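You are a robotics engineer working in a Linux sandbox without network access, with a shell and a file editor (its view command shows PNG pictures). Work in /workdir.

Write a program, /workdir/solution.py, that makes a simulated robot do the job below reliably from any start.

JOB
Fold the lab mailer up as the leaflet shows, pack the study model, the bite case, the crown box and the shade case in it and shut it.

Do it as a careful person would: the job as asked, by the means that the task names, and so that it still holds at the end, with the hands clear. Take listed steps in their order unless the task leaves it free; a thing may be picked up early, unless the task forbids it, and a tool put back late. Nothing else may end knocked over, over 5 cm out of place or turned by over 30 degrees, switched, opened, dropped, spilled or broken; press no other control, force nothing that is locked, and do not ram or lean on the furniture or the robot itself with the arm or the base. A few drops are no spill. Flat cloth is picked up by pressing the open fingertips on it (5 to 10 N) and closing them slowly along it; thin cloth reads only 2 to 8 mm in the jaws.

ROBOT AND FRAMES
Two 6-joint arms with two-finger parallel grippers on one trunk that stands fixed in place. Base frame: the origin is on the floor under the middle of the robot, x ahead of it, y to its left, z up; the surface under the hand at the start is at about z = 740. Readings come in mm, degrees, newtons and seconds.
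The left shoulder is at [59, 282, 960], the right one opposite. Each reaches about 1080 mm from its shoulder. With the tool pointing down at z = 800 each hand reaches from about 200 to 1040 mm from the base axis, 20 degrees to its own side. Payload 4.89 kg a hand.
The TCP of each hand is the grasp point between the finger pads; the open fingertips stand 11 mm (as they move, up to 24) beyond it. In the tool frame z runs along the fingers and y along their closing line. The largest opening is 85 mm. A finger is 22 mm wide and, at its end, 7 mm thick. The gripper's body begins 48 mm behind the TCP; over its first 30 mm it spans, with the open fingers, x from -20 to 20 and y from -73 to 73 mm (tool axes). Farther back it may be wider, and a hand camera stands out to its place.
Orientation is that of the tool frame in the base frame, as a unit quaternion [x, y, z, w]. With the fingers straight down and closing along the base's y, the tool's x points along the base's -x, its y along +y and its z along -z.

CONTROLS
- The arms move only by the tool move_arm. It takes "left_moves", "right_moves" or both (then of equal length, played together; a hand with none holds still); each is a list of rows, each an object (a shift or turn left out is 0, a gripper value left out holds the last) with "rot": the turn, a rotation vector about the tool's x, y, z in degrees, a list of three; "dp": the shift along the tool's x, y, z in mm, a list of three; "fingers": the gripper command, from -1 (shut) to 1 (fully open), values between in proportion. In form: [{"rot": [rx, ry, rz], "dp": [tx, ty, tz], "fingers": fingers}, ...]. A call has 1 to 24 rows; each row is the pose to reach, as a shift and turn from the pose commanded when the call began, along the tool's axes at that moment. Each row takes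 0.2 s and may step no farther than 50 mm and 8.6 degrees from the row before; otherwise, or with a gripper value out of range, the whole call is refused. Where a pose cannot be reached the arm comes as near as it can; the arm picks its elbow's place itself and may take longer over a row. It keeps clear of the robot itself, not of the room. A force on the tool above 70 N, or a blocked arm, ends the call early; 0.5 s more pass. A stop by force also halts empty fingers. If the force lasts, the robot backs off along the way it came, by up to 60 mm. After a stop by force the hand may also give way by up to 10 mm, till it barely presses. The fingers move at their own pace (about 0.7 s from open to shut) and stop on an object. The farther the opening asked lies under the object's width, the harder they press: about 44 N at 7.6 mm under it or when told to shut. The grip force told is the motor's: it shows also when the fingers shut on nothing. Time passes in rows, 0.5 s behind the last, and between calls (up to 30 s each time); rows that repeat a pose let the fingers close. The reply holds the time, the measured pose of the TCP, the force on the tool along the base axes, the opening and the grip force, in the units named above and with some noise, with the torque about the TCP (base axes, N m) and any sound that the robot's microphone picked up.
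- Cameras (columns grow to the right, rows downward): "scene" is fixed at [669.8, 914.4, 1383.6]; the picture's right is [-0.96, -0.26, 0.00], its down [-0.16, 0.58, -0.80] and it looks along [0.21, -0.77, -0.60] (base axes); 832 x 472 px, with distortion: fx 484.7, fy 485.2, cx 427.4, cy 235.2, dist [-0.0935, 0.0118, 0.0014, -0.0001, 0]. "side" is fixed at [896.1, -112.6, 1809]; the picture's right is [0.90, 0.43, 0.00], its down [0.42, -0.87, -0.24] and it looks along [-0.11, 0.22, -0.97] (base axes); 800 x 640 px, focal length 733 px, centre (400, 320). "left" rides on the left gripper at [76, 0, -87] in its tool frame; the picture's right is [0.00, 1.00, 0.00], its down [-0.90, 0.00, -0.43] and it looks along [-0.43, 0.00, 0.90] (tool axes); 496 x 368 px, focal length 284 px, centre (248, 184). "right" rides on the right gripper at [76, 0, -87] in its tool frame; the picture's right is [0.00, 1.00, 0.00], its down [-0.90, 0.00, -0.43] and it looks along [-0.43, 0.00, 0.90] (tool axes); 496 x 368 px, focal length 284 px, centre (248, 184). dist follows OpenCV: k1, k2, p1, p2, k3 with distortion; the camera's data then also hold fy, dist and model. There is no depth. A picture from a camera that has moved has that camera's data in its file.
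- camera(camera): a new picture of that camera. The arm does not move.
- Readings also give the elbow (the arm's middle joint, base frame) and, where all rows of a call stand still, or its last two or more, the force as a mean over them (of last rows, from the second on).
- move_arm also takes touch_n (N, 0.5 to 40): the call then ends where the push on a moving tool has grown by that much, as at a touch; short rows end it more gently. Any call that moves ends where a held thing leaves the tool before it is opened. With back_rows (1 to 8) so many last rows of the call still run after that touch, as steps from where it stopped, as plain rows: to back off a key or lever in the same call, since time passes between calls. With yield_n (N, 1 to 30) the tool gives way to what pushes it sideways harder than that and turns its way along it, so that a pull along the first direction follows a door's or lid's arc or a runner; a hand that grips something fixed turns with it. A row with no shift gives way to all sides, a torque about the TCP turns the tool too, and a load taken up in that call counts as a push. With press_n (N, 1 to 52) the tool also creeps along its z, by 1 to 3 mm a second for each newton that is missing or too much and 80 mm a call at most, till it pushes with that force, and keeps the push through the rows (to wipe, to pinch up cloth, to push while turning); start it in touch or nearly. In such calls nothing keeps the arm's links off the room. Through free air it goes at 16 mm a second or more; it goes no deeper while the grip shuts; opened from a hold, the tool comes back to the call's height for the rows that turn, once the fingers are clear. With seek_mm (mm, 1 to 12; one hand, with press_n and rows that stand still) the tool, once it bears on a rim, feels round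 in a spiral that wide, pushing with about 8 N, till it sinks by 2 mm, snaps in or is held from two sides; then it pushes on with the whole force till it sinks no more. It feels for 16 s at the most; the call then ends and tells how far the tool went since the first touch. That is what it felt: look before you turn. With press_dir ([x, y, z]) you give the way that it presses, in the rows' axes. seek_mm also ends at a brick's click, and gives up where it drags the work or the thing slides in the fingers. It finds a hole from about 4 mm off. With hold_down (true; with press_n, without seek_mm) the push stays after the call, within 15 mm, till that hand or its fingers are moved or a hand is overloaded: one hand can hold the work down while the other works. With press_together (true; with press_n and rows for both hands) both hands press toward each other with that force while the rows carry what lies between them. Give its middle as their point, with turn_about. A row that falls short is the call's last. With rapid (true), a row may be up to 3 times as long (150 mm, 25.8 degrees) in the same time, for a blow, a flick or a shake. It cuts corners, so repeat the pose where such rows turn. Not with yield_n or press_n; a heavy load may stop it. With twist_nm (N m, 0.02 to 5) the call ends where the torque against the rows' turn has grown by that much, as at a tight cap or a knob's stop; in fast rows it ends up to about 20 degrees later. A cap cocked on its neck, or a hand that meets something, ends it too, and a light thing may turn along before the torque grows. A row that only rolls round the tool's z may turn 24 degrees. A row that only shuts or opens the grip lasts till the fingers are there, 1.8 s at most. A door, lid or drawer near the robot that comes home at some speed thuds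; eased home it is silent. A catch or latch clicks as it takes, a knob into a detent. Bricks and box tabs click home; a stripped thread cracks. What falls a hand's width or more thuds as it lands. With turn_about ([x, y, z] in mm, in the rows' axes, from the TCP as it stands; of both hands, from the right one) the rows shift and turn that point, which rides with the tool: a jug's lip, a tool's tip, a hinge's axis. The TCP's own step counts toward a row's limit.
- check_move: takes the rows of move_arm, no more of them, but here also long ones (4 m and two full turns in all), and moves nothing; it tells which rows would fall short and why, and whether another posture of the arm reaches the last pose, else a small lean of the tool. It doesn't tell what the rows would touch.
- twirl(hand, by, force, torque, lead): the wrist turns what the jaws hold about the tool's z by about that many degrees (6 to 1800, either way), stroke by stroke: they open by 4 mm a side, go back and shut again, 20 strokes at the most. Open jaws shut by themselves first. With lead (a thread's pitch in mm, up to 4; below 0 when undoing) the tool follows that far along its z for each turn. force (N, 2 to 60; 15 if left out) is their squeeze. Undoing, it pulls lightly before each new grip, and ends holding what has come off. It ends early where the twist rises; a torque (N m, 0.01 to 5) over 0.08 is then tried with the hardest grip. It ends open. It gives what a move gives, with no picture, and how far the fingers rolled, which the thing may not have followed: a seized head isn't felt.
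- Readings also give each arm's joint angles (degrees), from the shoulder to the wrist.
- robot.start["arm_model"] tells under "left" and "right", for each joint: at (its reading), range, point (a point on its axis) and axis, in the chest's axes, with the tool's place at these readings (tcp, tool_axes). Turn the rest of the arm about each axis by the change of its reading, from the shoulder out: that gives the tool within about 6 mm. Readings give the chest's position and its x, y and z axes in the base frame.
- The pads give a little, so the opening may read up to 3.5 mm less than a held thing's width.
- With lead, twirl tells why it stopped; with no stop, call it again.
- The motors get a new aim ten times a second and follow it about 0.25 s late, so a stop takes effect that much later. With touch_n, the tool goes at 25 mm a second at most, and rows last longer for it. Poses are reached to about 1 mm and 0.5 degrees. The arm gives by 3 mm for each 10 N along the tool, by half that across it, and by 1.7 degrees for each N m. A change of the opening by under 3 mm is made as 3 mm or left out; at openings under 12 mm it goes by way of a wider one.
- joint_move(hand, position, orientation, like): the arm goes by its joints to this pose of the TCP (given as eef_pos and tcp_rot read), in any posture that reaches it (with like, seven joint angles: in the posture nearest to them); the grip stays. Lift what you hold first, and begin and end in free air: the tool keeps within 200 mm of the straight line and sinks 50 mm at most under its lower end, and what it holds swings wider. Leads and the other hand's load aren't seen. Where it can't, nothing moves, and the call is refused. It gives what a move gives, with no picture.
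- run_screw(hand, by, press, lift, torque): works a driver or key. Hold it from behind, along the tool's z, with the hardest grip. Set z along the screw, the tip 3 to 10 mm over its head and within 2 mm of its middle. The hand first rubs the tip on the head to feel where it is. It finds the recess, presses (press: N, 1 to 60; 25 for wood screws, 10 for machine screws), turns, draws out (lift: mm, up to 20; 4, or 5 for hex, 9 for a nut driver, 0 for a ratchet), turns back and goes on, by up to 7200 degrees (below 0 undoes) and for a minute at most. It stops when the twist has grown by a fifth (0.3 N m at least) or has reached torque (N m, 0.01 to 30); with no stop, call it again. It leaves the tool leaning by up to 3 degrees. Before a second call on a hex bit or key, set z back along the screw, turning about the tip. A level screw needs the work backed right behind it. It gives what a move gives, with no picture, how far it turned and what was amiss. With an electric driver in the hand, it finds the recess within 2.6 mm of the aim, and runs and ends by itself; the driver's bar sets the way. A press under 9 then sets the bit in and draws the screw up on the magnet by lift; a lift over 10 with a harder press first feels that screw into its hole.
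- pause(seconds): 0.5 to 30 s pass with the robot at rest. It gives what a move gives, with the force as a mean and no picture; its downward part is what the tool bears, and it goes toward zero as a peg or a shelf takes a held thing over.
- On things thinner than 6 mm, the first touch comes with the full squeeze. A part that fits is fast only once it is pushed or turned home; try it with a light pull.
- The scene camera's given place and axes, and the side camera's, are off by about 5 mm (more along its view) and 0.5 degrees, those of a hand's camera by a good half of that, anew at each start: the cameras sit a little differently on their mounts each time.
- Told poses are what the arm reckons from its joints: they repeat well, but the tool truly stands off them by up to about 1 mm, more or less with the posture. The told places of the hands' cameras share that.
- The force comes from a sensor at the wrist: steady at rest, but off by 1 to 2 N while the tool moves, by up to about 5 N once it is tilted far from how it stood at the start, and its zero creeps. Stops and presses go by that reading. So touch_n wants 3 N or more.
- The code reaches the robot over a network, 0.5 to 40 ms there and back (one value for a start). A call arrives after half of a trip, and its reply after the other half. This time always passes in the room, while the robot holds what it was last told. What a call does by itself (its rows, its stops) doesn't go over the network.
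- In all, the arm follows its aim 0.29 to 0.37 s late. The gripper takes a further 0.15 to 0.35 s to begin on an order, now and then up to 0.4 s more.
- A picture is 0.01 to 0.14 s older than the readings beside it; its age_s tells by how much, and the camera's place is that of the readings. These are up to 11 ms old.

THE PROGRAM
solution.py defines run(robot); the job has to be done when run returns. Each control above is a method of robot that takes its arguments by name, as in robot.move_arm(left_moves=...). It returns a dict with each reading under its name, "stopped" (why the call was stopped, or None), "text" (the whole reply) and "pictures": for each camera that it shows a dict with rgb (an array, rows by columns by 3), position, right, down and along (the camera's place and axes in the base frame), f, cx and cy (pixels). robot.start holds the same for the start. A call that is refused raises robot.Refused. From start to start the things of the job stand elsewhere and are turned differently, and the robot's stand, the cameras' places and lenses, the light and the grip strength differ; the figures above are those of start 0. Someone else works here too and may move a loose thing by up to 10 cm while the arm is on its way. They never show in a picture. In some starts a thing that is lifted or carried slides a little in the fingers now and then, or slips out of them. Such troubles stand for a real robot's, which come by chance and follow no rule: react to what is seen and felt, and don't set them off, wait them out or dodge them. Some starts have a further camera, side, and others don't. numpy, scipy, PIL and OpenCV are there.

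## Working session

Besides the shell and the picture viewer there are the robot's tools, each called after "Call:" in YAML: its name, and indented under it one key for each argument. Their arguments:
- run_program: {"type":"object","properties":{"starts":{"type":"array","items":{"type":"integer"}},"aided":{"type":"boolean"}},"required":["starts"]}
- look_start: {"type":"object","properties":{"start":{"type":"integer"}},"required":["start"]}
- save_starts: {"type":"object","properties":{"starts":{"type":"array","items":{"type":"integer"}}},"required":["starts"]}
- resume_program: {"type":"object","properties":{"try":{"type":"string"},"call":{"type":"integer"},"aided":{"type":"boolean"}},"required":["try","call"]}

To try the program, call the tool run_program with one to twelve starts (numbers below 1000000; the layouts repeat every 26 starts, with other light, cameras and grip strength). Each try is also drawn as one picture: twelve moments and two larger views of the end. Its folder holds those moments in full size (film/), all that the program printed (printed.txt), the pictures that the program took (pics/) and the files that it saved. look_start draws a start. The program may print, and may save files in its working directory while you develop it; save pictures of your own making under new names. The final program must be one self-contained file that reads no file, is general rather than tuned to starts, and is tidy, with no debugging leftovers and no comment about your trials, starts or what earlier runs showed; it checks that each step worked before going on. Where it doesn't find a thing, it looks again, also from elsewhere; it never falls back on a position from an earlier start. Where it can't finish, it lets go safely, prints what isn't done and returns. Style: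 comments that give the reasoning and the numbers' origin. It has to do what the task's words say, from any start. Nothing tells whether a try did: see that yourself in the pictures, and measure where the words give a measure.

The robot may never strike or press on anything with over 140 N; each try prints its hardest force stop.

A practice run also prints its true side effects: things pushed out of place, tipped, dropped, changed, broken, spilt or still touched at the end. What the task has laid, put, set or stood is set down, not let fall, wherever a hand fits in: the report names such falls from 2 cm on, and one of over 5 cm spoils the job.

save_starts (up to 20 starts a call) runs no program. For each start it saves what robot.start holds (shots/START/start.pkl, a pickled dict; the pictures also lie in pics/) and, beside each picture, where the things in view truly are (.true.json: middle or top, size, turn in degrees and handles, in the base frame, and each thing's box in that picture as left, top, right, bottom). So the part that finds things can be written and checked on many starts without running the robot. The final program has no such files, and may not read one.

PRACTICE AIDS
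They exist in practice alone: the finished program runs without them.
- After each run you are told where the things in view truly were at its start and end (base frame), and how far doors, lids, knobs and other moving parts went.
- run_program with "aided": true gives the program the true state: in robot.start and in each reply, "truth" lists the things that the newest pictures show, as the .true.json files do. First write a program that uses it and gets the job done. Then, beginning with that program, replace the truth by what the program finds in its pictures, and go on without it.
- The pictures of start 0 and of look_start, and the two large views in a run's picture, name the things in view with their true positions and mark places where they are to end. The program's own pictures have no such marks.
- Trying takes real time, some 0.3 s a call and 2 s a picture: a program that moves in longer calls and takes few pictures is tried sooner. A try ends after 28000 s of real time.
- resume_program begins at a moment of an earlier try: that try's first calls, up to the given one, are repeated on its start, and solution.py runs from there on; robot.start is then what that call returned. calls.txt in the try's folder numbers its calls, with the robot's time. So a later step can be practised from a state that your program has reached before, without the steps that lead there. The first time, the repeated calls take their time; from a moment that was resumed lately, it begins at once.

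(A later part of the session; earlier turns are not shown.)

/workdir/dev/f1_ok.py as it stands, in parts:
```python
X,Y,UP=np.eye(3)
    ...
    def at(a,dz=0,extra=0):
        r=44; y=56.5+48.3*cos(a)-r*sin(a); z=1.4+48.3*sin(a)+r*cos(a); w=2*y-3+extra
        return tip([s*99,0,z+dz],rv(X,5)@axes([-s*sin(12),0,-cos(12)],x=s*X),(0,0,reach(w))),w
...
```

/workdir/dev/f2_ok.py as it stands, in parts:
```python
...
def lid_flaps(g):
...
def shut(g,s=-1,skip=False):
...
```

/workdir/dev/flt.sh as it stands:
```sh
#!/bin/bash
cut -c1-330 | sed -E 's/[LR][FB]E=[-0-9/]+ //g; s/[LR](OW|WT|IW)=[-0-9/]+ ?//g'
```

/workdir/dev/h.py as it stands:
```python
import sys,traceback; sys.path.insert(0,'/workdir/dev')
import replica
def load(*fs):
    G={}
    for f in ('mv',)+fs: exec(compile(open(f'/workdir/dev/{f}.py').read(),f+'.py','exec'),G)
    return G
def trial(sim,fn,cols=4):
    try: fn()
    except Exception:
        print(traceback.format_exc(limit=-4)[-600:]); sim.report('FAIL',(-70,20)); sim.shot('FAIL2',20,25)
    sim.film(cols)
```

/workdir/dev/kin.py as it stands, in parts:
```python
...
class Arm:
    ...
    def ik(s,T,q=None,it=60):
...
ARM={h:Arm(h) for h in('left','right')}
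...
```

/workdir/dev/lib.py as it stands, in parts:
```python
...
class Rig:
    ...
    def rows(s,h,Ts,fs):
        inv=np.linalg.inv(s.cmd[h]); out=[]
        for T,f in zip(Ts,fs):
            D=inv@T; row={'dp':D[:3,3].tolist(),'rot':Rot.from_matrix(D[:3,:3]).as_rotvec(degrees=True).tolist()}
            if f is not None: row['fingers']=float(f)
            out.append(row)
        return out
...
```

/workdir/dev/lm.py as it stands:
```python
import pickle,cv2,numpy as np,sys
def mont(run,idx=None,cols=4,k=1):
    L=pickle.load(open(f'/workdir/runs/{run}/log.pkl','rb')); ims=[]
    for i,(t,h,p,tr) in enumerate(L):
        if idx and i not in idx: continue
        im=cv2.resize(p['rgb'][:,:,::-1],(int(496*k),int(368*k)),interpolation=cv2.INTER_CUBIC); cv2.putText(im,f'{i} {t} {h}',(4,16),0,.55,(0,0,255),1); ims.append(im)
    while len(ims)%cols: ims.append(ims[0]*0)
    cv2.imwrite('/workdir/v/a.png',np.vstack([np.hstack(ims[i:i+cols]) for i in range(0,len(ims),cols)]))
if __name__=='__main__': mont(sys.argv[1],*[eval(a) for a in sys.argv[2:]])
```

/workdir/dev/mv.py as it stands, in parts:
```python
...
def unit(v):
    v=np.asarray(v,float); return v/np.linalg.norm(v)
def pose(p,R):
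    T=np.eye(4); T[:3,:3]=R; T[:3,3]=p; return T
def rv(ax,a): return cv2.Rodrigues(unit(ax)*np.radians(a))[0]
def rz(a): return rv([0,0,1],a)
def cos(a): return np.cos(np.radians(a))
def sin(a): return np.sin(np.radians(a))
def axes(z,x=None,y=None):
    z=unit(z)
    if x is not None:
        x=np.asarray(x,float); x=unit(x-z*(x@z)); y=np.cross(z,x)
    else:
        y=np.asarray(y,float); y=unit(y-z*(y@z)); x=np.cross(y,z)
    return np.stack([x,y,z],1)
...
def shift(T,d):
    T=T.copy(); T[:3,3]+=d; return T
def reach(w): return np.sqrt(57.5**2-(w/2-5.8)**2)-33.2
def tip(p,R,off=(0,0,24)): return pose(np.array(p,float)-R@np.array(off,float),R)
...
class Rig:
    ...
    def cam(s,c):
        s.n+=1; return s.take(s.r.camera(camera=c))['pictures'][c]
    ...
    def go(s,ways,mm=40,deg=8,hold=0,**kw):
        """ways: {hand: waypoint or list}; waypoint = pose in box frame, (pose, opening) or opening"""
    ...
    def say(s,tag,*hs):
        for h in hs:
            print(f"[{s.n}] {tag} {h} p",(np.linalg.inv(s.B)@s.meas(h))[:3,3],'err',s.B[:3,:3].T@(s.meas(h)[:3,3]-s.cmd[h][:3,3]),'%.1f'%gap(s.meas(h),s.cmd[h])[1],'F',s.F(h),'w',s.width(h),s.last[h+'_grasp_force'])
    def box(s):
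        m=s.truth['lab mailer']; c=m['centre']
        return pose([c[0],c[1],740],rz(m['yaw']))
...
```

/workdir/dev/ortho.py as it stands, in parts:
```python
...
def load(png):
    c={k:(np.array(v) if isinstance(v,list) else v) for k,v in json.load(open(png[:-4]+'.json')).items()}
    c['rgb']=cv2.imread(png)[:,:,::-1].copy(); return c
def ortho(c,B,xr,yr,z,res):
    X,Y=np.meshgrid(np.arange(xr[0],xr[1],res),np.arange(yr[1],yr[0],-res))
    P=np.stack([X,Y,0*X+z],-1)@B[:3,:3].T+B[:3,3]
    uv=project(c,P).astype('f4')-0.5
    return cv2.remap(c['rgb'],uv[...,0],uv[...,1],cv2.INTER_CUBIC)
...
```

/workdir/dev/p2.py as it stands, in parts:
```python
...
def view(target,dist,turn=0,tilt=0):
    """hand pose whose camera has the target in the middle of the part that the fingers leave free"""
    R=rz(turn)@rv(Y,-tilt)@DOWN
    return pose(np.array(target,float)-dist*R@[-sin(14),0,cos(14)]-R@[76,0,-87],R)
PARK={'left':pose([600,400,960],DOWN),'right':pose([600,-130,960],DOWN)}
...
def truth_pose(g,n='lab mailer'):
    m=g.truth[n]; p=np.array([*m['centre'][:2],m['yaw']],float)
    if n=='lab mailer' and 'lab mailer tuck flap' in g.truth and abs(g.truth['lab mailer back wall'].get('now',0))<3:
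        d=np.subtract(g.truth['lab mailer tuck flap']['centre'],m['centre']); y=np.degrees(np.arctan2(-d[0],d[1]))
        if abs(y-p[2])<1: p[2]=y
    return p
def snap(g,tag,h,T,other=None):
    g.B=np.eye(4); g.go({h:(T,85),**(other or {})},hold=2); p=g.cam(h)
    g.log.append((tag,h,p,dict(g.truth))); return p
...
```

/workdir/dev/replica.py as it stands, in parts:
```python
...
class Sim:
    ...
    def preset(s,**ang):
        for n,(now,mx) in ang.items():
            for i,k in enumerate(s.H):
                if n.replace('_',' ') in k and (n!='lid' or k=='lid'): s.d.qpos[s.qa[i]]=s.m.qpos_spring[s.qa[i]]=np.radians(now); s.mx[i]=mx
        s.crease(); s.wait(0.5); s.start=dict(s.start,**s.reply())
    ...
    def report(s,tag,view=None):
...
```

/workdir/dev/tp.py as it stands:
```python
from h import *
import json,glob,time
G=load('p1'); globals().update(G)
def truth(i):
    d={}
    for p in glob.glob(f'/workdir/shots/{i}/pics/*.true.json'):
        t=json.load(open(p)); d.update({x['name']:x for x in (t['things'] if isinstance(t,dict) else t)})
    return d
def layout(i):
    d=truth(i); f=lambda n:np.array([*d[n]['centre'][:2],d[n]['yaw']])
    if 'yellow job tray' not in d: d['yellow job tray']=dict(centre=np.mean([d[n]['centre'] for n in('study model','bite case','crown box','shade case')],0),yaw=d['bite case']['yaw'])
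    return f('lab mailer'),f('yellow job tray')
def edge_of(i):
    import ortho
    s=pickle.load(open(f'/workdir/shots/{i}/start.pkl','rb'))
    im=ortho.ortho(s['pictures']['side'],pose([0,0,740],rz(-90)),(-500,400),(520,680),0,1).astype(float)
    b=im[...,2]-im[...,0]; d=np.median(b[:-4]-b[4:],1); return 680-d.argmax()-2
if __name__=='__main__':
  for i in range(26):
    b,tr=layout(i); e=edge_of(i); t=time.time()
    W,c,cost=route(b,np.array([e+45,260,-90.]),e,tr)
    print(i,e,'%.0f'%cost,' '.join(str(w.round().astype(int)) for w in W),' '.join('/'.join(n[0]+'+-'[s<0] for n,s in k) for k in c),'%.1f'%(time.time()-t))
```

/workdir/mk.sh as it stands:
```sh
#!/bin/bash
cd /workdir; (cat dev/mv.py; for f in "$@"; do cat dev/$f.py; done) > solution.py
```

View /workdir/v/a.png

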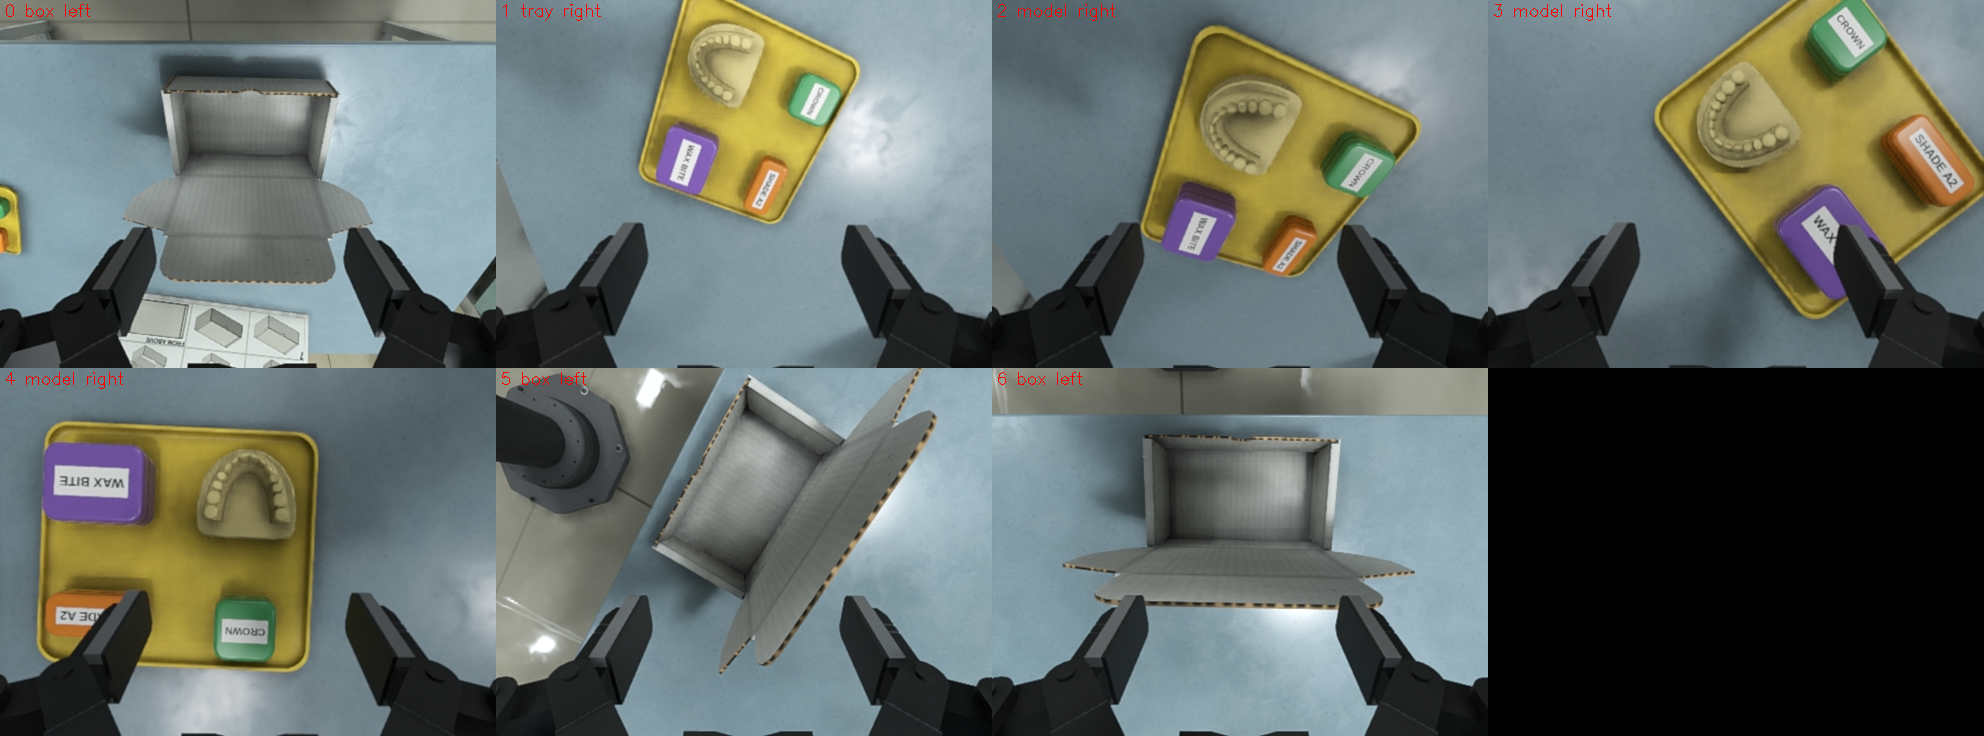

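```bash
cd /workdir && python - <<'E'
import sys; sys.path.insert(0,'dev')
from ortho import *
L=pickle.load(open('runs/038_start23/log.pkl','rb'))
B=pose([789,-324,746],rz(-22)); rows=[]
for z in (0,12,24):
    r=[]
    for i in (1,2,3,4):
        im=ortho(L[i][2],B,(-45,45),(-45,45),z,.25)[:,:,::-1].copy()
        cv2.rectangle(im,(180-116,180-104),(180+116,180+104),(0,0,255),1); r.append(im)
    rows.append(np.hstack(r))
cv2.imwrite('v/a.png',np.vstack(rows))
print(L[-1][3]['study model'])
E
```

```text
{'name': 'study model', 'centre': [789.0, -324.0, 759.0], 'size': [58.0, 52.0, 26.0], 'yaw': -22.0, 'tilt': 0, 'foot_top_z': [746.0, 772.0]}
```

View /workdir/v/a.png

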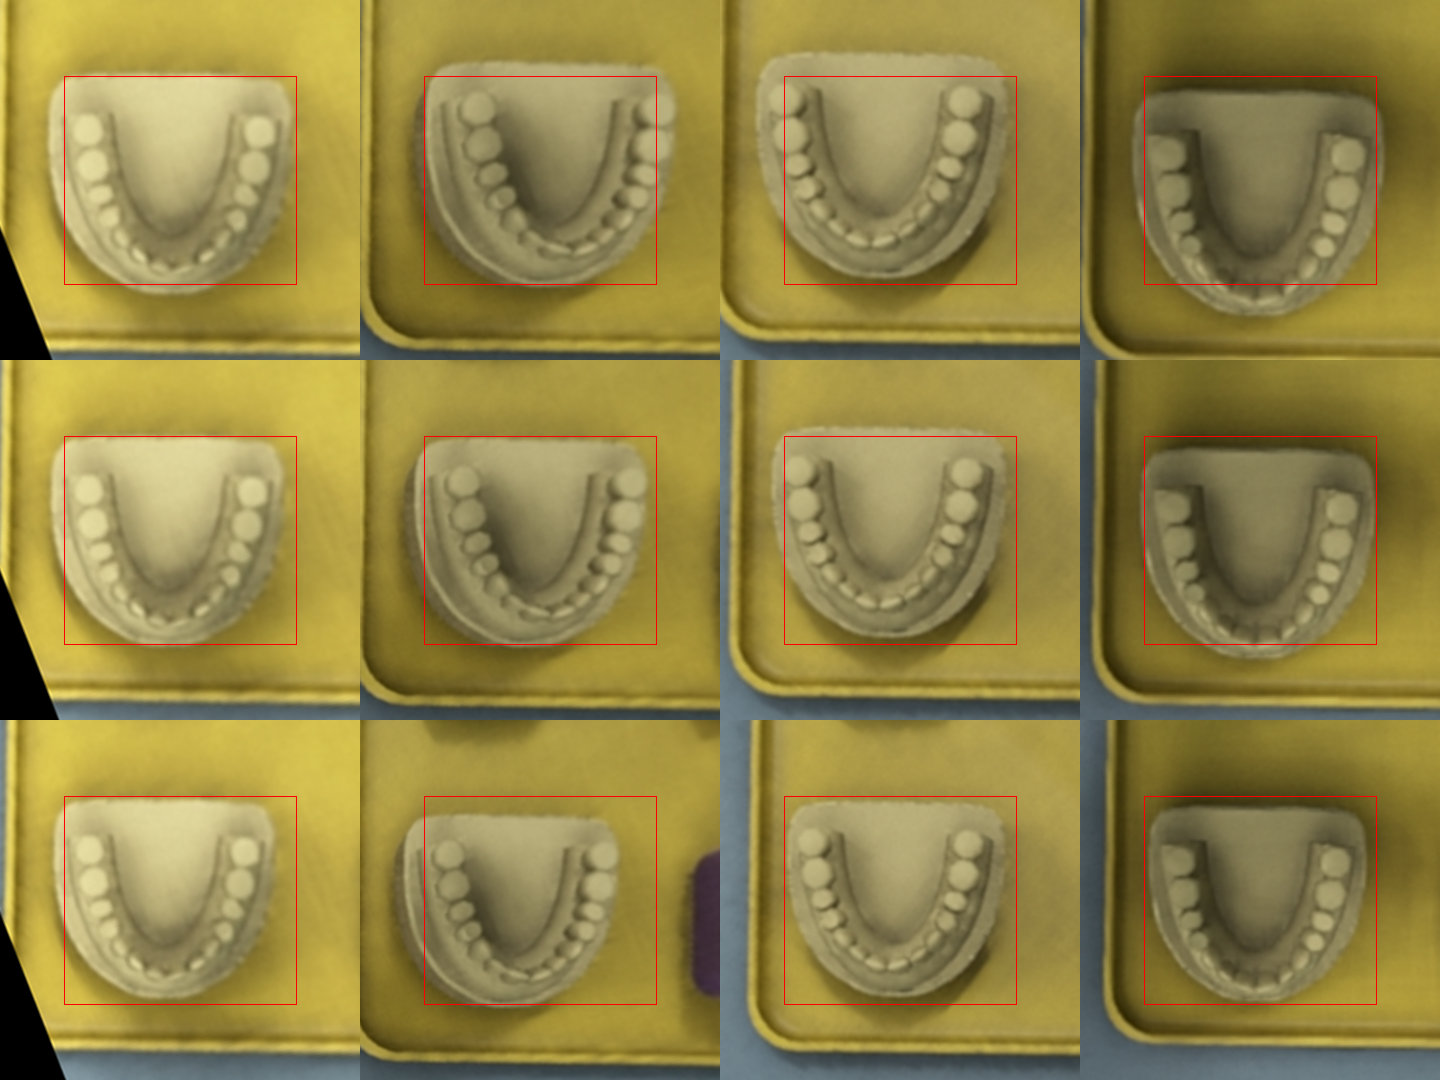

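```bash
cd /workdir/dev && python - <<'E'
import tp,numpy as np
from kin import *
for i in range(26):
    d=tp.truth(i); o=[]
    for n in('study model','bite case','crown box','shade case'):
        c=d[n]['centre']; o.append('%s %3.0f'%(n[:5],np.hypot(c[0]-60,c[1]+420)))
    print(i,*o,d['bite case']['yaw'],end=' | ' if i%2==0 else '\n')
for z in (770,800,850,900,1000,1100):
    q=None
    for x in range(700,1100,4):
        q,g=ARM['right'].ik(pose([x,-200,z],axes([0,0,-1],x=[-1,0,0])),q)
        if g[0]<.5 and q[2]>5: best=np.hypot(x-60,220)
    print(z,round(best))
E
```

```text
0 study 785 bite  854 crown 834 shade 899 -17.0 | 1 study 772 bite  750 crown 848 shade 825 -90.0
2 study 770 bite  761 crown 693 shade 685 120.0 | 3 study 833 bite  831 crown 755 shade 755 115.0
4 study 680 bite  733 crown 615 shade 677 67.0 | 5 study 684 bite  740 crown 745 shade 797 -29.0
6 study 764 bite  679 crown 762 shade 674 -167.0 | 7 study 845 bite  808 crown 777 shade 739 138.0
8 study 636 bite  697 crown 695 shade 750 -28.0 | 9 study 776 bite  780 crown 854 shade 854 -70.0
10 study 779 bite  864 crown 763 shade 851 30.0 | 11 study 732 bite  787 crown 794 shade 844 -29.0
12 study 772 bite  857 crown 760 shade 847 27.0 | 13 study 876 bite  842 crown 806 shade 771 130.0
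14 study 868 bite  789 crown 845 shade 762 -176.0 | 15 study 905 bite  881 crown 832 shade 807 122.0
16 study 775 bite  693 crown 757 shade 671 -172.0 | 17 study 710 bite  795 crown 724 shade 807 -2.0
18 study 737 bite  805 crown 787 shade 850 -14.0 | 19 study 752 bite  700 crown 695 shade 639 145.0
20 study 754 bite  675 crown 730 shade 647 -178.0 | 21 study 887 bite  802 crown 904 shade 819 -157.0
22 study 653 bite  636 crown 730 shade 711 -86.0 | 23 study 735 bite  810 crown 775 shade 847 -22.0
24 study 883 bite  798 crown 885 shade 797 -165.0 | 25 study 768 bite  759 crown 846 shade 835 -75.0
770 923
800 919
850 915
900 903
1000 876
1100 830
```

```bash
cd /workdir && cat > dev/f3.py <<'E'
# name: size, grip y, top of gripped faces, lowest tip, place x, y, lean, tilt
ITEMS={'study model':((58,52,26),11,13,3.5,-37,21,18,11),'bite case':((56,44,24),0,24,8,39,25,20,8),
       'shade case':((56,26,18),0,18,5,-32,-26,6,6),'crown box':((36,36,20),0,20,6,39,-21,6,5)}
def item_truth(g,n):
    m=g.truth[n]; return pose([*m['centre'][:2],m['foot_top_z'][0]],rz(m['yaw']))
def pack(g,B,n):
    size,gy,top,low,px,py,lean,tilt=ITEMS[n]; w=size[0]; h='right'; g.B=np.eye(4)
    I=item_truth(g,n)
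    home=unit(np.array([60,-420,I[2,3]])-I[:3,3])
    turn=max(range(0,360,90 if size[0]==size[1] else 180),key=lambda a:-(I[:3,:3]@rz(a)@Y)@home)
    gy*=cos(turn); I=I@pose([0,0,0],rz(turn))
    R=rv(X,lean)@axes(-UP,x=-Y); zt=low+11*sin(lean)
    G=tip([0,gy+(top-zt)/2*np.tan(np.radians(lean)),zt],R,(0,0,reach(w)))
    snap(g,'above '+n,h,shift(I@G,110*UP))
    g.go({h:[(shift(I@G,45*UP),w+12),shift(I@G,30*UP)]}); g.go({h:I@G},mm=10,hold=1); g.say('at '+n,h)
    g.go({h:w-5},hold=2); g.say('gripped',h)
    g.go({h:shift(I@G,40*UP)},mm=15); g.log.append(('lifted '+n,h,g.cam(h),dict(g.truth))); g.say('lifted',h)
    s=np.sign(px); pivot=np.array([-s*w/2,0,0]); Rt=rv(Y,-s*tilt)
    P=pose([px,py,2.8]+pivot-Rt@pivot,Rt)@G; level=pose([px,py,2.8],np.eye(3))@G
    g.B=B
    g.go({h:[shift(level,[190-px,-30-py,45]),shift(level,[175-px,-30-py,78]),shift(P,[0,-10-py,78]),shift(P,[0,0,60]),shift(P,32*UP)]},mm=30)
    g.log.append(('over '+n,h,g.cam(h),dict(g.truth)))
    g.go({h:shift(P,12*UP)},mm=5,touch_n=4); g.say('near',h)
    r=g.go({h:shift(P,-3*UP)},mm=2,touch_n=3); g.say('down '+str(r['stopped']),h); print('   short of the floor by',(g.at(h)[2,3]-P[2,3]).round(1))
    g.go({h:(shift(g.at(h),UP),w+5)},hold=2); g.say('open',h)
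    T=g.at(h); g.go({h:shift(T,-T[:3,2]*35)},mm=10); g.go({h:shift(T,-T[:3,2]*35+[0,-10,60])})
    snap(g,'packed '+n,h,B@shift(level,[60-px,-50-py,150])); g.cam('side')
    J=np.linalg.inv(B)@item_truth(g,n); print('  ',n,'is at',J[:3,3],'yaw %.0f'%np.degrees(np.arctan2(J[1,0],J[0,0])),'tilt',g.truth[n]['tilt'],'aim',px,py,'box',truth_pose(g))
E
cat > dev/x6.py <<'E'
def run(robot):
    g=Rig(robot); g.log=[]; g.w={'left':0,'right':50}
    try:
        g.cam('side'); B=g.box()
        snap(g,'tray','right',view([820,-200,745],380),{'left':(PARK['left'],85)})
        for n in ITEMS: pack(g,B,n)
        g.go({'right':PARK['right']}); snap(g,'box','left',view(B[:3,3]+[0,0,30],330,0,-5))
        g.cam('side'); g.B=g.box(); lid_flaps(g)
        g.B=np.eye(4); g.go({'right':PARK['right'],'left':PARK['left']}); snap(g,'flaps','left',view(B[:3,3]+[0,0,30],380,0,0)); snap(g,'flaps','left',view(B[:3,3]+[0,0,60],330,-60,25))
        g.cam('side'); g.B=g.box(); shut(g)
        g.B=np.eye(4); g.go({'right':PARK['right']}); snap(g,'shut','left',view(B[:3,3]+[0,0,30],330,0,0)); snap(g,'shut','left',view(B[:3,3]+[0,0,40],330,-60,25))
    finally: pickle.dump(g.log,open('log.pkl','wb'))
E
./mk.sh f1 f2 f3 p1 p2 x6
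cat > dev/t5.py <<'E'
from h import *
G=load('f1','f2','f3','p1','p2'); globals().update(G)
B=pose([665,175,740],rz(-90))
its={'study model':([789,-324,753],[58,52,26],-22),'bite case':([868,-357,752],[56,44,24],-22),'crown box':([816,-250,750],[36,36,20],-22),'shade case':([896,-287,749],[56,26,18],-22)}
sim=replica.Sim(B,570,items=its)
sim.latched={'left','right'}
sim.preset(back_wall=(88,141),front_wall=(87,140),ear=(90,162),outer_wall=(90,91),wall_top=(90,95),inner_wall=(90,110))
g=Rig(sim); g.B=B; g.log=[]
def it(g,n):
    m=g.truth[n]; m['tilt']=0; return pose([*m['centre'][:2],m['centre'][2]-m['size'][2]/2],rz(m['yaw']))
G['item_truth']=it
def f():
    g.B=np.eye(4); g.go({'left':PARK['left']})
    for n in ITEMS: pack(g,B,n); sim.report(n,(-90,60))
    g.B=B; lid_flaps(g); shut(g)
trial(sim,f,5)
E
cd dev; python t5.py 2>&1 | ./flt.sh | head -70
```

```text
[5] at study model right p [ 791.2 -318.4  765.4] err [0. 0. 0.] 0.0 F [0. 0. 0.] w 70.0 0.0
[6] gripped right p [ 791.2 -318.5  765.4] err [-0. -0.  0.] 0.0 F [-0.1 -0.   0.2] w 57.7 34.8
[8] lifted right p [ 791.2 -318.4  805.3] err [-0.  -0.  -0.1] 0.0 F [ 0.   0.  -0.3] w 57.7 34.7
[11] near right p [-31.6  27.   45.2] err [-0.   0.  -0.1] 0.0 F [ 0.  -0.  -0.3] w 57.7 34.7
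[12] down the force on the tool changed by as much as was asked right p [-31.7  27.   33.3] err [0. 0. 0.] 0.0 F [-0.3  0.1  2.6] w 57.7 34.8
   short of the floor by 0.0
[13] open right p [-31.6  27.   33.8] err [ 0.1 -0.  -0.5] 0.1 F [0. 0. 0.] w 63.0 0.0
   study model is at [-34.8  21.    2.9] yaw 0 tilt 0 aim -37 21 box [665. 175. -90.]
== study model t=20 [665.  175.  741.5] yaw -90.0 FW=87/140 BW=88/141 
     touch: R pad > study model 9
[22] at bite case right p [ 866.3 -361.3  768.6] err [-0.  -0.1 -1.8] 0.1 F [0. 0. 0.] w 68.0 0.0
[23] gripped right p [ 866.3 -361.3  768.6] err [-0.  -0.1 -1.8] 0.1 F [-0.1 -0.   0.2] w 55.7 34.5
[25] lifted right p [ 866.3 -361.4  808.5] err [-0.  -0.2 -1.9] 0.1 F [ 0.  -0.  -0.3] w 55.7 34.5
[28] near right p [34.6 20.4 48.1] err [ 0.1 -0.  -0.7] 0.1 F [-0.  -0.  -0.3] w 55.7 34.5
[29] down the force on the tool changed by as much as was asked right p [34.7 20.4 35.1] err [0. 0. 0.] 0.0 F [ 0.4 -0.   2.7] w 55.7 34.5
   short of the floor by -1.7
[30] open right p [34.6 20.4 35.5] err [-0.1  0.  -0.5] 0.1 F [0. 0. 0.] w 61.0 0.0
   bite case is at [37.3 25.   3. ] yaw -0 tilt 0 aim 39 25 box [665. 175. -90.]
== bite case t=39 [665.  175.  741.6] yaw -90.0 FW=87/140 BW=88/141 
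     touch: R pad > bite case 9
[39] at shade case right p [ 895.5 -288.3  766.3] err [0.  0.1 0.4] 0.1 F [0. 0. 0.] w 68.0 0.0
[40] gripped right p [ 895.5 -288.3  766.4] err [0.  0.1 0.5] 0.1 F [-0.1  0.   0.2] w 55.7 34.5
[42] lifted right p [ 895.5 -288.2  806.2] err [0.  0.2 0.4] 0.1 F [ 0.   0.  -0.3] w 55.7 34.5
[45] near right p [-29.2 -27.4  42.7] err [-0.1  0.  -0.7] 0.1 F [ 0.  -0.  -0.3] w 55.7 34.5
[46] down the force on the tool changed by as much as was asked right p [-29.3 -27.5  31.8] err [0. 0. 0.] 0.0 F [-0.4 -0.   2.9] w 55.7 34.5
   short of the floor by 0.4
[47] open right p [-29.2 -27.4  32.3] err [ 0.1  0.  -0.6] 0.2 F [0. 0. 0.] w 61.0 0.0
   shade case is at [-31.2 -26.    2.9] yaw 0 tilt 0 aim -32 -26 box [665. 175. -90.]
== shade case t=58 [665.  175.  741.6] yaw -90.0 FW=87/140 BW=88/141 
     touch: R pad > shade case 9
[56] at crown box right p [ 814.4 -249.4  768.1] err [ 0.  -0.1 -1.9] 0.2 F [0. 0. 0.] w 48.0 0.0
[57] gripped right p [ 814.4 -249.5  768.2] err [-0.  -0.1 -1.9] 0.2 F [-0.1 -0.2  0.3] w 35.5 31.7
[59] lifted right p [ 814.4 -249.5  808. ] err [ 0.  -0.2 -2. ] 0.2 F [ 0.   0.  -0.3] w 35.5 31.7
[62] near right p [ 36.4 -22.7  45.5] err [ 0.1  0.  -0.8] 0.2 F [-0.  -0.  -0.3] w 35.6 31.9
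[63] down the force on the tool changed by as much as was asked right p [ 36.6 -22.8  32.5] err [0. 0. 0.] 0.0 F [ 0.9 -0.5  2.4] w 35.6 32.0
   short of the floor by -1.8
[64] open right p [ 36.4 -22.7  32.9] err [-0.2  0.1 -0.6] 0.1 F [0. 0. 0.] w 41.0 0.0
   crown box is at [ 38.2 -21.1   3. ] yaw 90 tilt 0 aim 39 -21 box [665.1 175.  -90. ]
== crown box t=75 [665.1 175.  741.5] yaw -90.0 FW=87/140 BW=88/141 
     touch: R pad > crown box 32
== top held t=81 [665.1 175.  741.5] yaw -90.0 FW=87/140 BW=90/141 
     touch: L pad > tuck flap 4, L pad > lid 7
== behind t=83 [665.1 175.  741.5] yaw -90.0 FW=87/140 BW=90/141 
     touch: L pad > lid 7, L pad > tuck flap 3
== 60 t=85 [664.4 176.  741.5] yaw -90.4 FW=87/140 BW=90/141 RLW=61/61 
     touch: L pad > lid 20, L pad > tuck flap 10, R backing > R lid wing 4, R pad > R lid wing 4
== 124 t=87 [664.7 175.7 741.5] yaw -90.2 FW=87/140 BW=90/141 RLW=126/126 
     touch: L pad > lid 19, L pad > tuck flap 9, R pad > R lid wing 3
== pinched t=90 [665.  175.  741.4] yaw -90.1 FW=87/140 BW=90/141 RLW=180/180 
     touch: L pad > lid 13, L pad > tuck flap 8, R pad > R lid wing 6, R pad > lid 9
== tuck t=94 [665.3 174.8 741.5] yaw -90.0 FW=87/140 BW=90/141 TF=108/108 RLW=180/180 
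     touch: L pad > lid 8, R pad > lid 23, L pad > tuck flap 8, R pad > R lid wing 20
== tuck free t=97 [664.5 175.1 741.6] yaw -89.9 FW=87/140 BW=90/141 TF=58/108 RLW=180/180 
     touch: R pad > lid 16, L pad > tuck flap 2, R pad > R lid wing 15
== behind t=99 [664.4 175.1 741.6] yaw -89.9 FW=87/140 BW=90/141 TF=58/108 RLW=180/180 
     touch: R pad > lid 13, R pad > R lid wing 8
== 60 t=102 [662.3 173.6 741.6] yaw -89.0 FW=87/140 BW=89/141 TF=58/108 LLW=58/58 RLW=180/180 
     touch: R pad > lid 15, R pad > R lid wing 13, L backing > L lid wing 3, L pad > L lid wing 3
== 124 t=104 [663.3 174.2 741.5] yaw -89.8 FW=87/140 BW=89/141 TF=58/108 LLW=126/126 RLW=180/180 
     touch: R pad > lid 14, L pad > L lid wing 3, R pad > R lid wing 13
== pinched t=106 [664.2 174.9 741.6] yaw -89.9 FW=87/140 BW=90/141 TF=58/108 LLW=180/180 RLW=180/180 
     touch: R pad > lid 14, L pad > L lid wing 7, R pad > R lid wing 8, L pad > lid 9
== wings t=110 [664.5 174.8 741.5] yaw -90.0 FW=87/140 BW=89/141 TF=58/108 LLW=108/180 RLW=112/180 
     touch: L pad > lid 8, R pad > lid 7, L pad > L lid wing 6, R pad > R lid wing 5
== held t=117 [664.3 174.8 741.4] yaw -90.0 FW=87/140 BW=89/141 TF=58/108 LLW=108/180 RLW=112/180 
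     touch: R pad > R wall top 7
== 62 t=121 [663.4 175.  741.4] yaw -89.7 FW=87/140 BW=91/141 lid=60/60 TF=58/108 LLW=108/180 RLW=112/180 
     touch: R pad > R wall top 8, L backing > lid 3, L pad > lid 3, R pad > R lid wing 5
== free t=123 [663.5 175.  741.4] yaw -89.7 FW=87/140 BW=91/141 lid=31/60 TF=58/108 LLW=108/180 RLW=112/180 
     touch: L pad > lid 3, R pad > R lid wing 4, R pad > R wall top 8, L backing > lid 1
```

Call:
resume_program:
  try: "034_start23"
  call: 100
  aided: true

```text
start 23: the program ran to its end; ended at 484 s after 120 calls; force stops 0; side effects: none; picture: runs/039_start23/film.png
truly, at the start (base frame, mm): lab mailer middle [737.0, 18.0, 741.0], turned -109.0 degrees; study model middle [789.0, -324.0, 759.0], turned -22.0 degrees; lab mailer inside top [741.0, 17.0, 743.0], turned -109.0 degrees; bite case middle [868.0, -357.0, 758.0], turned -22.0 degrees; crown box middle [816.0, -250.0, 756.0], turned -22.0 degrees; shade case middle [896.0, -287.0, 755.0], turned -22.0 degrees; lab mailer front wall middle [655.0, 46.0, 741.0], turned to 0.0 degrees (shut 90.0, open 0.0); lab mailer left front ear middle [695.0, 159.0, 741.0], turned to -0.0 degrees (shut 90.0, open 0.0); lab mailer right front ear middle [618.0, -68.0, 741.0], turned to -0.0 degrees (shut 90.0, open 0.0); lab mailer left outer wall middle [779.0, 140.0, 741.0], turned to -0.0 degrees (shut 90.0, open 0.0); lab mailer right inner wall middle [675.0, -168.0, 741.0], turned to 0.0 degrees (shut 90.0, open 0.0); lab mailer left wall top middle [789.0, 172.0, 741.0], turned to 0.0 degrees (shut 90.0, open 0.0); lab mailer left inner wall middle [800.0, 204.0, 741.0], turned to 0.0 degrees (shut 90.0, open 0.0); lab mailer right outer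 wall middle [696.0, -104.0, 741.0], turned to -0.0 degrees (shut 90.0, open 0.0); lab mailer right wall top middle [685.0, -136.0, 741.0], turned to 0.0 degrees (shut 90.0, open 0.0); lab mailer back wall middle [820.0, -10.0, 741.0], turned to -0.0 degrees (shut 90.0, open 0.0)
truly, at the end (base frame, mm): lab mailer middle [671.0, 175.0, 741.0], turned -90.0 degrees; study model middle [694.0, 212.0, 756.0], turned -92.0 degrees; lab mailer inside top [675.0, 175.0, 743.0], turned -90.0 degrees; bite case middle [696.0, 139.0, 755.0], turned -89.0 degrees; crown box middle [648.0, 137.0, 753.0], turned 0.0 degrees; shade case middle [641.0, 207.0, 752.0], turned -90.0 degrees; lab mailer left wall top middle [671.0, 270.0, 802.0], turned to 92.4 degrees (shut 90.0, open 0.0); lab mailer lid middle [671.0, 175.0, 800.0], turned to 91.3 degrees (shut 90.0, open 0.0); lab mailer left lid wing middle [672.0, 258.0, 778.0], turned to 98.9 degrees (shut 90.0, open 0.0); lab mailer left inner wall middle [671.0, 266.0, 772.0], turned to 86.9 degrees (shut 90.0, open 0.0); lab mailer left outer wall middle [671.0, 274.0, 772.0], turned to 89.6 degrees (shut 90.0, open 0.0); lab mailer front wall middle [614.0, 175.0, 772.0], turned to 89.3 degrees (shut 90.0, open 0.0); lab mailer tuck flap middle [617.0, 175.0, 771.0], turned to 88.3 degrees (shut 90.0, open 0.0); lab mailer back wall middle [727.0, 175.0, 772.0], turned to 91.1 degrees (shut 90.0, open 0.0); lab mailer right wall top middle [671.0, 80.0, 802.0], turned to 93.8 degrees (shut 90.0, open 0.0); lab mailer right lid wing middle [672.0, 93.0, 778.0], turned to 103.3 degrees (shut 90.0, open 0.0)
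truly, parts that move: lab mailer front wall turns from 90 (shut) to 0 (open) degrees: 0 at the start, 0 to 89.5 on the way, 89.3 at the end; lab mailer left front ear turns from 90 (shut) to 0 (open) degrees: -0 at the start, -0 to 89.5 on the way, 89.5 at the end; lab mailer right front ear turns from 90 (shut) to 0 (open) degrees: -0 at the start, -0 to 89.5 on the way, 89.5 at the end; lab mailer left outer wall turns from 90 (shut) to 0 (open) degrees: -0 at the start, -0 to 89.6 on the way, 89.6 at the end; lab mailer right inner wall turns from 90 (shut) to 0 (open) degrees: 0 at the start, 0 to 87.5 on the way, 85.5 at the end; lab mailer left wall top turns from 90 (shut) to 0 (open) degrees: 0 at the start, 0 to 92.5 on the way, 92.4 at the end; lab mailer left inner wall turns from 90 (shut) to 0 (open) degrees: 0 at the start, 0 to 86.9 on the way, 86.9 at the end; lab mailer right outer wall turns from 90 (shut) to 0 (open) degrees: -0 at the start, -0 to 89.6 on the way, 89.6 at the end
 [-4.6 -2.5  2.9] 6.4 6.8
[94] wings t=417 [671.0, 175.0, 741.0] -90.0 0 BW=90 FW=89 LFE=90 LIW=87 LLW=99 LOW=90 LWT=92 RFE=90 RIW=88 RLW=104 ROW=90 RWT=92 TF=52 | F [-3.2  2.6  1.8] [-5.2 -2.   2.5] 62.4 62.0
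[102] held t=433 [671.0, 175.0, 741.0] -90.0 0 BW=90 FW=90 LFE=90 LIW=87 LLW=99 LOW=90 LWT=92 RFE=90 RIW=88 RLW=104 ROW=90 RWT=92 TF=52 | F [ 0.2 -0.3 -0.2] [-5.2 -1.4 24.4] 0.0 48.0
[103] 62 t=437 [671.0, 175.0, 741.0] -90.0 0 BW=91 FW=90 LFE=90 LIW=87 LLW=99 LOW=90 LWT=92 lid=60 RFE=90 RIW=86 RLW=109 ROW=90 RWT=93 TF=52 | F [0.2 0.8 2.7] [-5.4 -1.2 24.9] 0.0 48.0
[104] free t=439 [671.0, 175.0, 741.0] -90.0 0 BW=91 FW=90 LFE=90 LIW=87 LLW=99 LOW=90 LWT=92 lid=30 RFE=90 RIW=86 RLW=103 ROW=90 RWT=94 TF=52 | F [-0.1  0.   0.4] [-5.8 -0.9 23.9] 63.6 48.4
[105] both t=441 [671.0, 175.0, 741.0] -90.0 0 BW=91 FW=90 LFE=90 LIW=87 LLW=99 LOW=90 LWT=92 lid=36 RFE=90 RIW=86 RLW=103 ROW=90 RWT=94 TF=60 | F [ 0.3 -0.8  2.4] [-5.6 -1.4 25.2] 51.6 48.4
[106] folded t=444 [671.0, 175.0, 741.0] -90.0 0 BW=90 FW=90 LFE=90 LIW=87 LLW=99 LOW=90 LWT=92 lid=53 RFE=90 RIW=86 RLW=103 ROW=90 RWT=94 TF=111 | F [-0.4 -3.   0.8] [-5.7 -0.8 24.6] 42.4 48.4
[107] entered t=447 [671.0, 175.0, 741.0] -90.0 0 BW=90 FW=90 LFE=90 LIW=87 LLW=99 LOW=90 LWT=92 lid=65 RFE=90 RIW=86 RLW=103 ROW=90 RWT=94 TF=108 | F [-0.5 -3.8  3.6] [-5.7 -0.7 24.8] 41.2 48.0
[108] let go t=449 [671.0, 175.0, 741.0] -90.0 0 BW=91 FW=89 LFE=90 LIW=87 LLW=99 LOW=90 LWT=92 lid=68 RFE=90 RIW=86 RLW=103 ROW=90 RWT=94 TF=103 | F [-0.5  0.3 -1.2] [-5.5 -1.1 24.7] 60.8 48.4
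[109] 86 t=451 [671.0, 175.0, 741.0] -90.0 0 BW=91 FW=89 LFE=90 LIW=87 LLW=99 LOW=90 LWT=92 lid=85 RFE=90 RIW=86 RLW=103 ROW=90 RWT=94 TF=94 | F [0.1 1.1 0.7] [-5.7 -1.4 24.7] 61.2 48.4
[110] pressed t=452 [671.0, 175.0, 741.0] -90.0 0 BW=91 FW=89 LFE=90 LIW=87 LLW=99 LOW=90 LWT=92 lid=91 RFE=90 RIW=86 RLW=103 ROW=90 RWT=94 TF=88 | F [-0.5 -0.1  5.7] [-5.6 -0.9 24.6] 61.6 48.4
[111] dwelt t=463 [671.0, 175.0, 741.0] -90.0 0 BW=91 FW=89 LFE=90 LIW=87 LLW=99 LOW=90 LWT=92 lid=91 RFE=90 RIW=86 RLW=103 ROW=90 RWT=94 TF=88 | F [ 0.1 -0.2  5.9] [-5.5 -1.1 24.4] 61.6 48.4
[112] released t=465 [671.0, 175.0, 741.0] -90.0 0 BW=91 FW=89 LFE=90 LIW=87 LLW=99 LOW=90 LWT=92 lid=91 RFE=90 RIW=86 RLW=103 ROW=90 RWT=94 TF=88 | F [ 0.5 -0.1 -0.5] [-5.5 -1.4 24.4] 60.8 48.4
[115] end t=474 [671.0, 175.0, 741.0] -90.0 0 BW=91 FW=89 LFE=90 LIW=87 LLW=99 LOW=90 LWT=92 lid=91 RFE=90 RIW=86 RLW=103 ROW=90 RWT=94 TF=88 | F [ 0.4 -0.3 -0.2] [-4.7 -1.7  2.4] 60.8 48.0
```

```bash
cd /workdir; grep -vE "BW=" runs/039_start23/printed.txt | cut -c1-200; python dev/lm.py 039_start23 "[0,1,2,3,4,6,7,8,10,11,14,16,17,18,19,20,21]" 5 .8
```

```text
[7] at study model right p [ 789.1 -319.2  771.4] err [-2.1 -0.8  0. ] 0.7 F [-0.9  1.2  0.2] w 70.0 0.2
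[8] gripped right p [ 789.1 -319.2  771.4] err [-2.1 -0.8  0. ] 0.7 F [-1.   1.2  0.4] w 58.0 17.2
[10] lifted right p [ 789.6 -319.3  811.8] err [-1.6 -0.9  0.4] 0.7 F [-1.1  1.  -1.1] w 58.0 17.4
[13] near right p [-31.   27.7  44.5] err [ 0.6  0.7 -0.7] 0.4 F [-1.3 -0.8 -0.9] w 58.0 17.3
[14] down stopped in row 8 (right hand): the force on the tool changed by as much as was asked; the commanded pose now lies on the row's line, as far along as the tool got right p [-31.3  27.8  33.2] 
   short of the floor by -0.0
[15] open right p [-31.   27.8  34.3] err [0.3 0.  0.1] 0.0 F [-1.3 -1.2  0.2] w 63.6 0.0
   study model is at [-35.4  24.4   3. ] yaw -2 tilt 0 aim -37 21 box [668. 177. -91.]
[24] at bite case right p [ 866.  -361.3  776.5] err [-0.3 -0.1  0.1] 0.2 F [-1.   1.6  0.3] w 68.4 0.1
[25] gripped right p [ 866.  -361.4  776.6] err [-0.3 -0.2  0.2] 0.2 F [-0.8  1.   0.7] w 56.0 17.8
[27] lifted right p [ 866.1 -361.6  816.3] err [-0.2 -0.4 -0.1] 0.2 F [-0.6  1.5 -0.7] w 56.0 17.3
[31] near right p [34.7 19.9 48.5] err [ 0.2 -0.5 -0.3] 0.4 F [-0.4 -0.3 -0.2] w 56.0 17.1
[32] down stopped in row 8 (right hand): the force on the tool changed by as much as was asked; the commanded pose now lies on the row's line, as far along as the tool got right p [34.4 20.2 37.1] err
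   short of the floor by 0.3
[33] open right p [34.5 20.3 38.1] err [ 0.1  0.1 -0. ] 0.6 F [-0.4 -0.5  0. ] w 61.2 0.0
   bite case is at [36.6 24.6  3. ] yaw 0 tilt 0 aim 39 25 box [668. 177. -91.]
[42] at shade case right p [ 896.4 -288.   773.9] err [0.9 0.3 2. ] 0.4 F [-0.2  0.3  0.2] w 68.0 0.0
[43] gripped right p [ 896.5 -288.   774.1] err [1.  0.3 2.2] 0.4 F [-0.4  0.4  0.3] w 56.0 17.4
[45] lifted right p [ 896.3 -287.9  813.8] err [0.8 0.4 1.9] 0.4 F [-0.1  0.3 -0.2] w 56.0 17.3
[48] near right p [-29.  -28.1  43.4] err [ 0.1 -0.7 -0.1] 0.3 F [-0.3 -0.6  0.2] w 56.0 17.5
[49] down stopped in row 8 (right hand): the force on the tool changed by as much as was asked; the commanded pose now lies on the row's line, as far along as the tool got right p [-29.1 -28.3  33.8] 
   short of the floor by 2.3
[50] open right p [-29.1 -28.1  34.7] err [-0.   0.2 -0.1] 0.0 F [-0.5 -0.6  0.1] w 61.2 0.1
   shade case is at [-31.5 -26.6   3. ] yaw 0 tilt 0 aim -32 -26 box [668. 177. -91.]
[59] at crown box right p [ 814.9 -249.6  777.4] err [ 0.5 -0.2  1.4] 0.2 F [-0.2  0.   0.2] w 48.0 0.1
[60] gripped right p [ 814.9 -249.4  776.6] err [ 0.5 -0.   0.6] 0.2 F [-0.2 -0.1  0.3] w 36.0 17.9
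[62] lifted right p [ 815.  -249.7  816.6] err [ 0.6 -0.3  0.6] 0.2 F [ 0.  -0.5 -0.8] w 36.0 17.6
[65] near right p [ 37.1 -22.5  46.5] err [0.8 0.3 0.2] 0.1 F [0.3 0.1 0.3] w 36.0 17.7
[66] down stopped in row 8 (right hand): the force on the tool changed by as much as was asked; the commanded pose now lies on the row's line, as far along as the tool got right p [ 37.2 -22.5  34.9] 
   short of the floor by 0.6
[67] open right p [ 37.3 -22.5  36. ] err [0.1 0.  0.1] 0.0 F [-0.1 -0.   0.4] w 41.2 0.0
   crown box is at [ 38.4 -20.3   3. ] yaw 90 tilt 0 aim 39 -21 box [668. 177. -91.]
```

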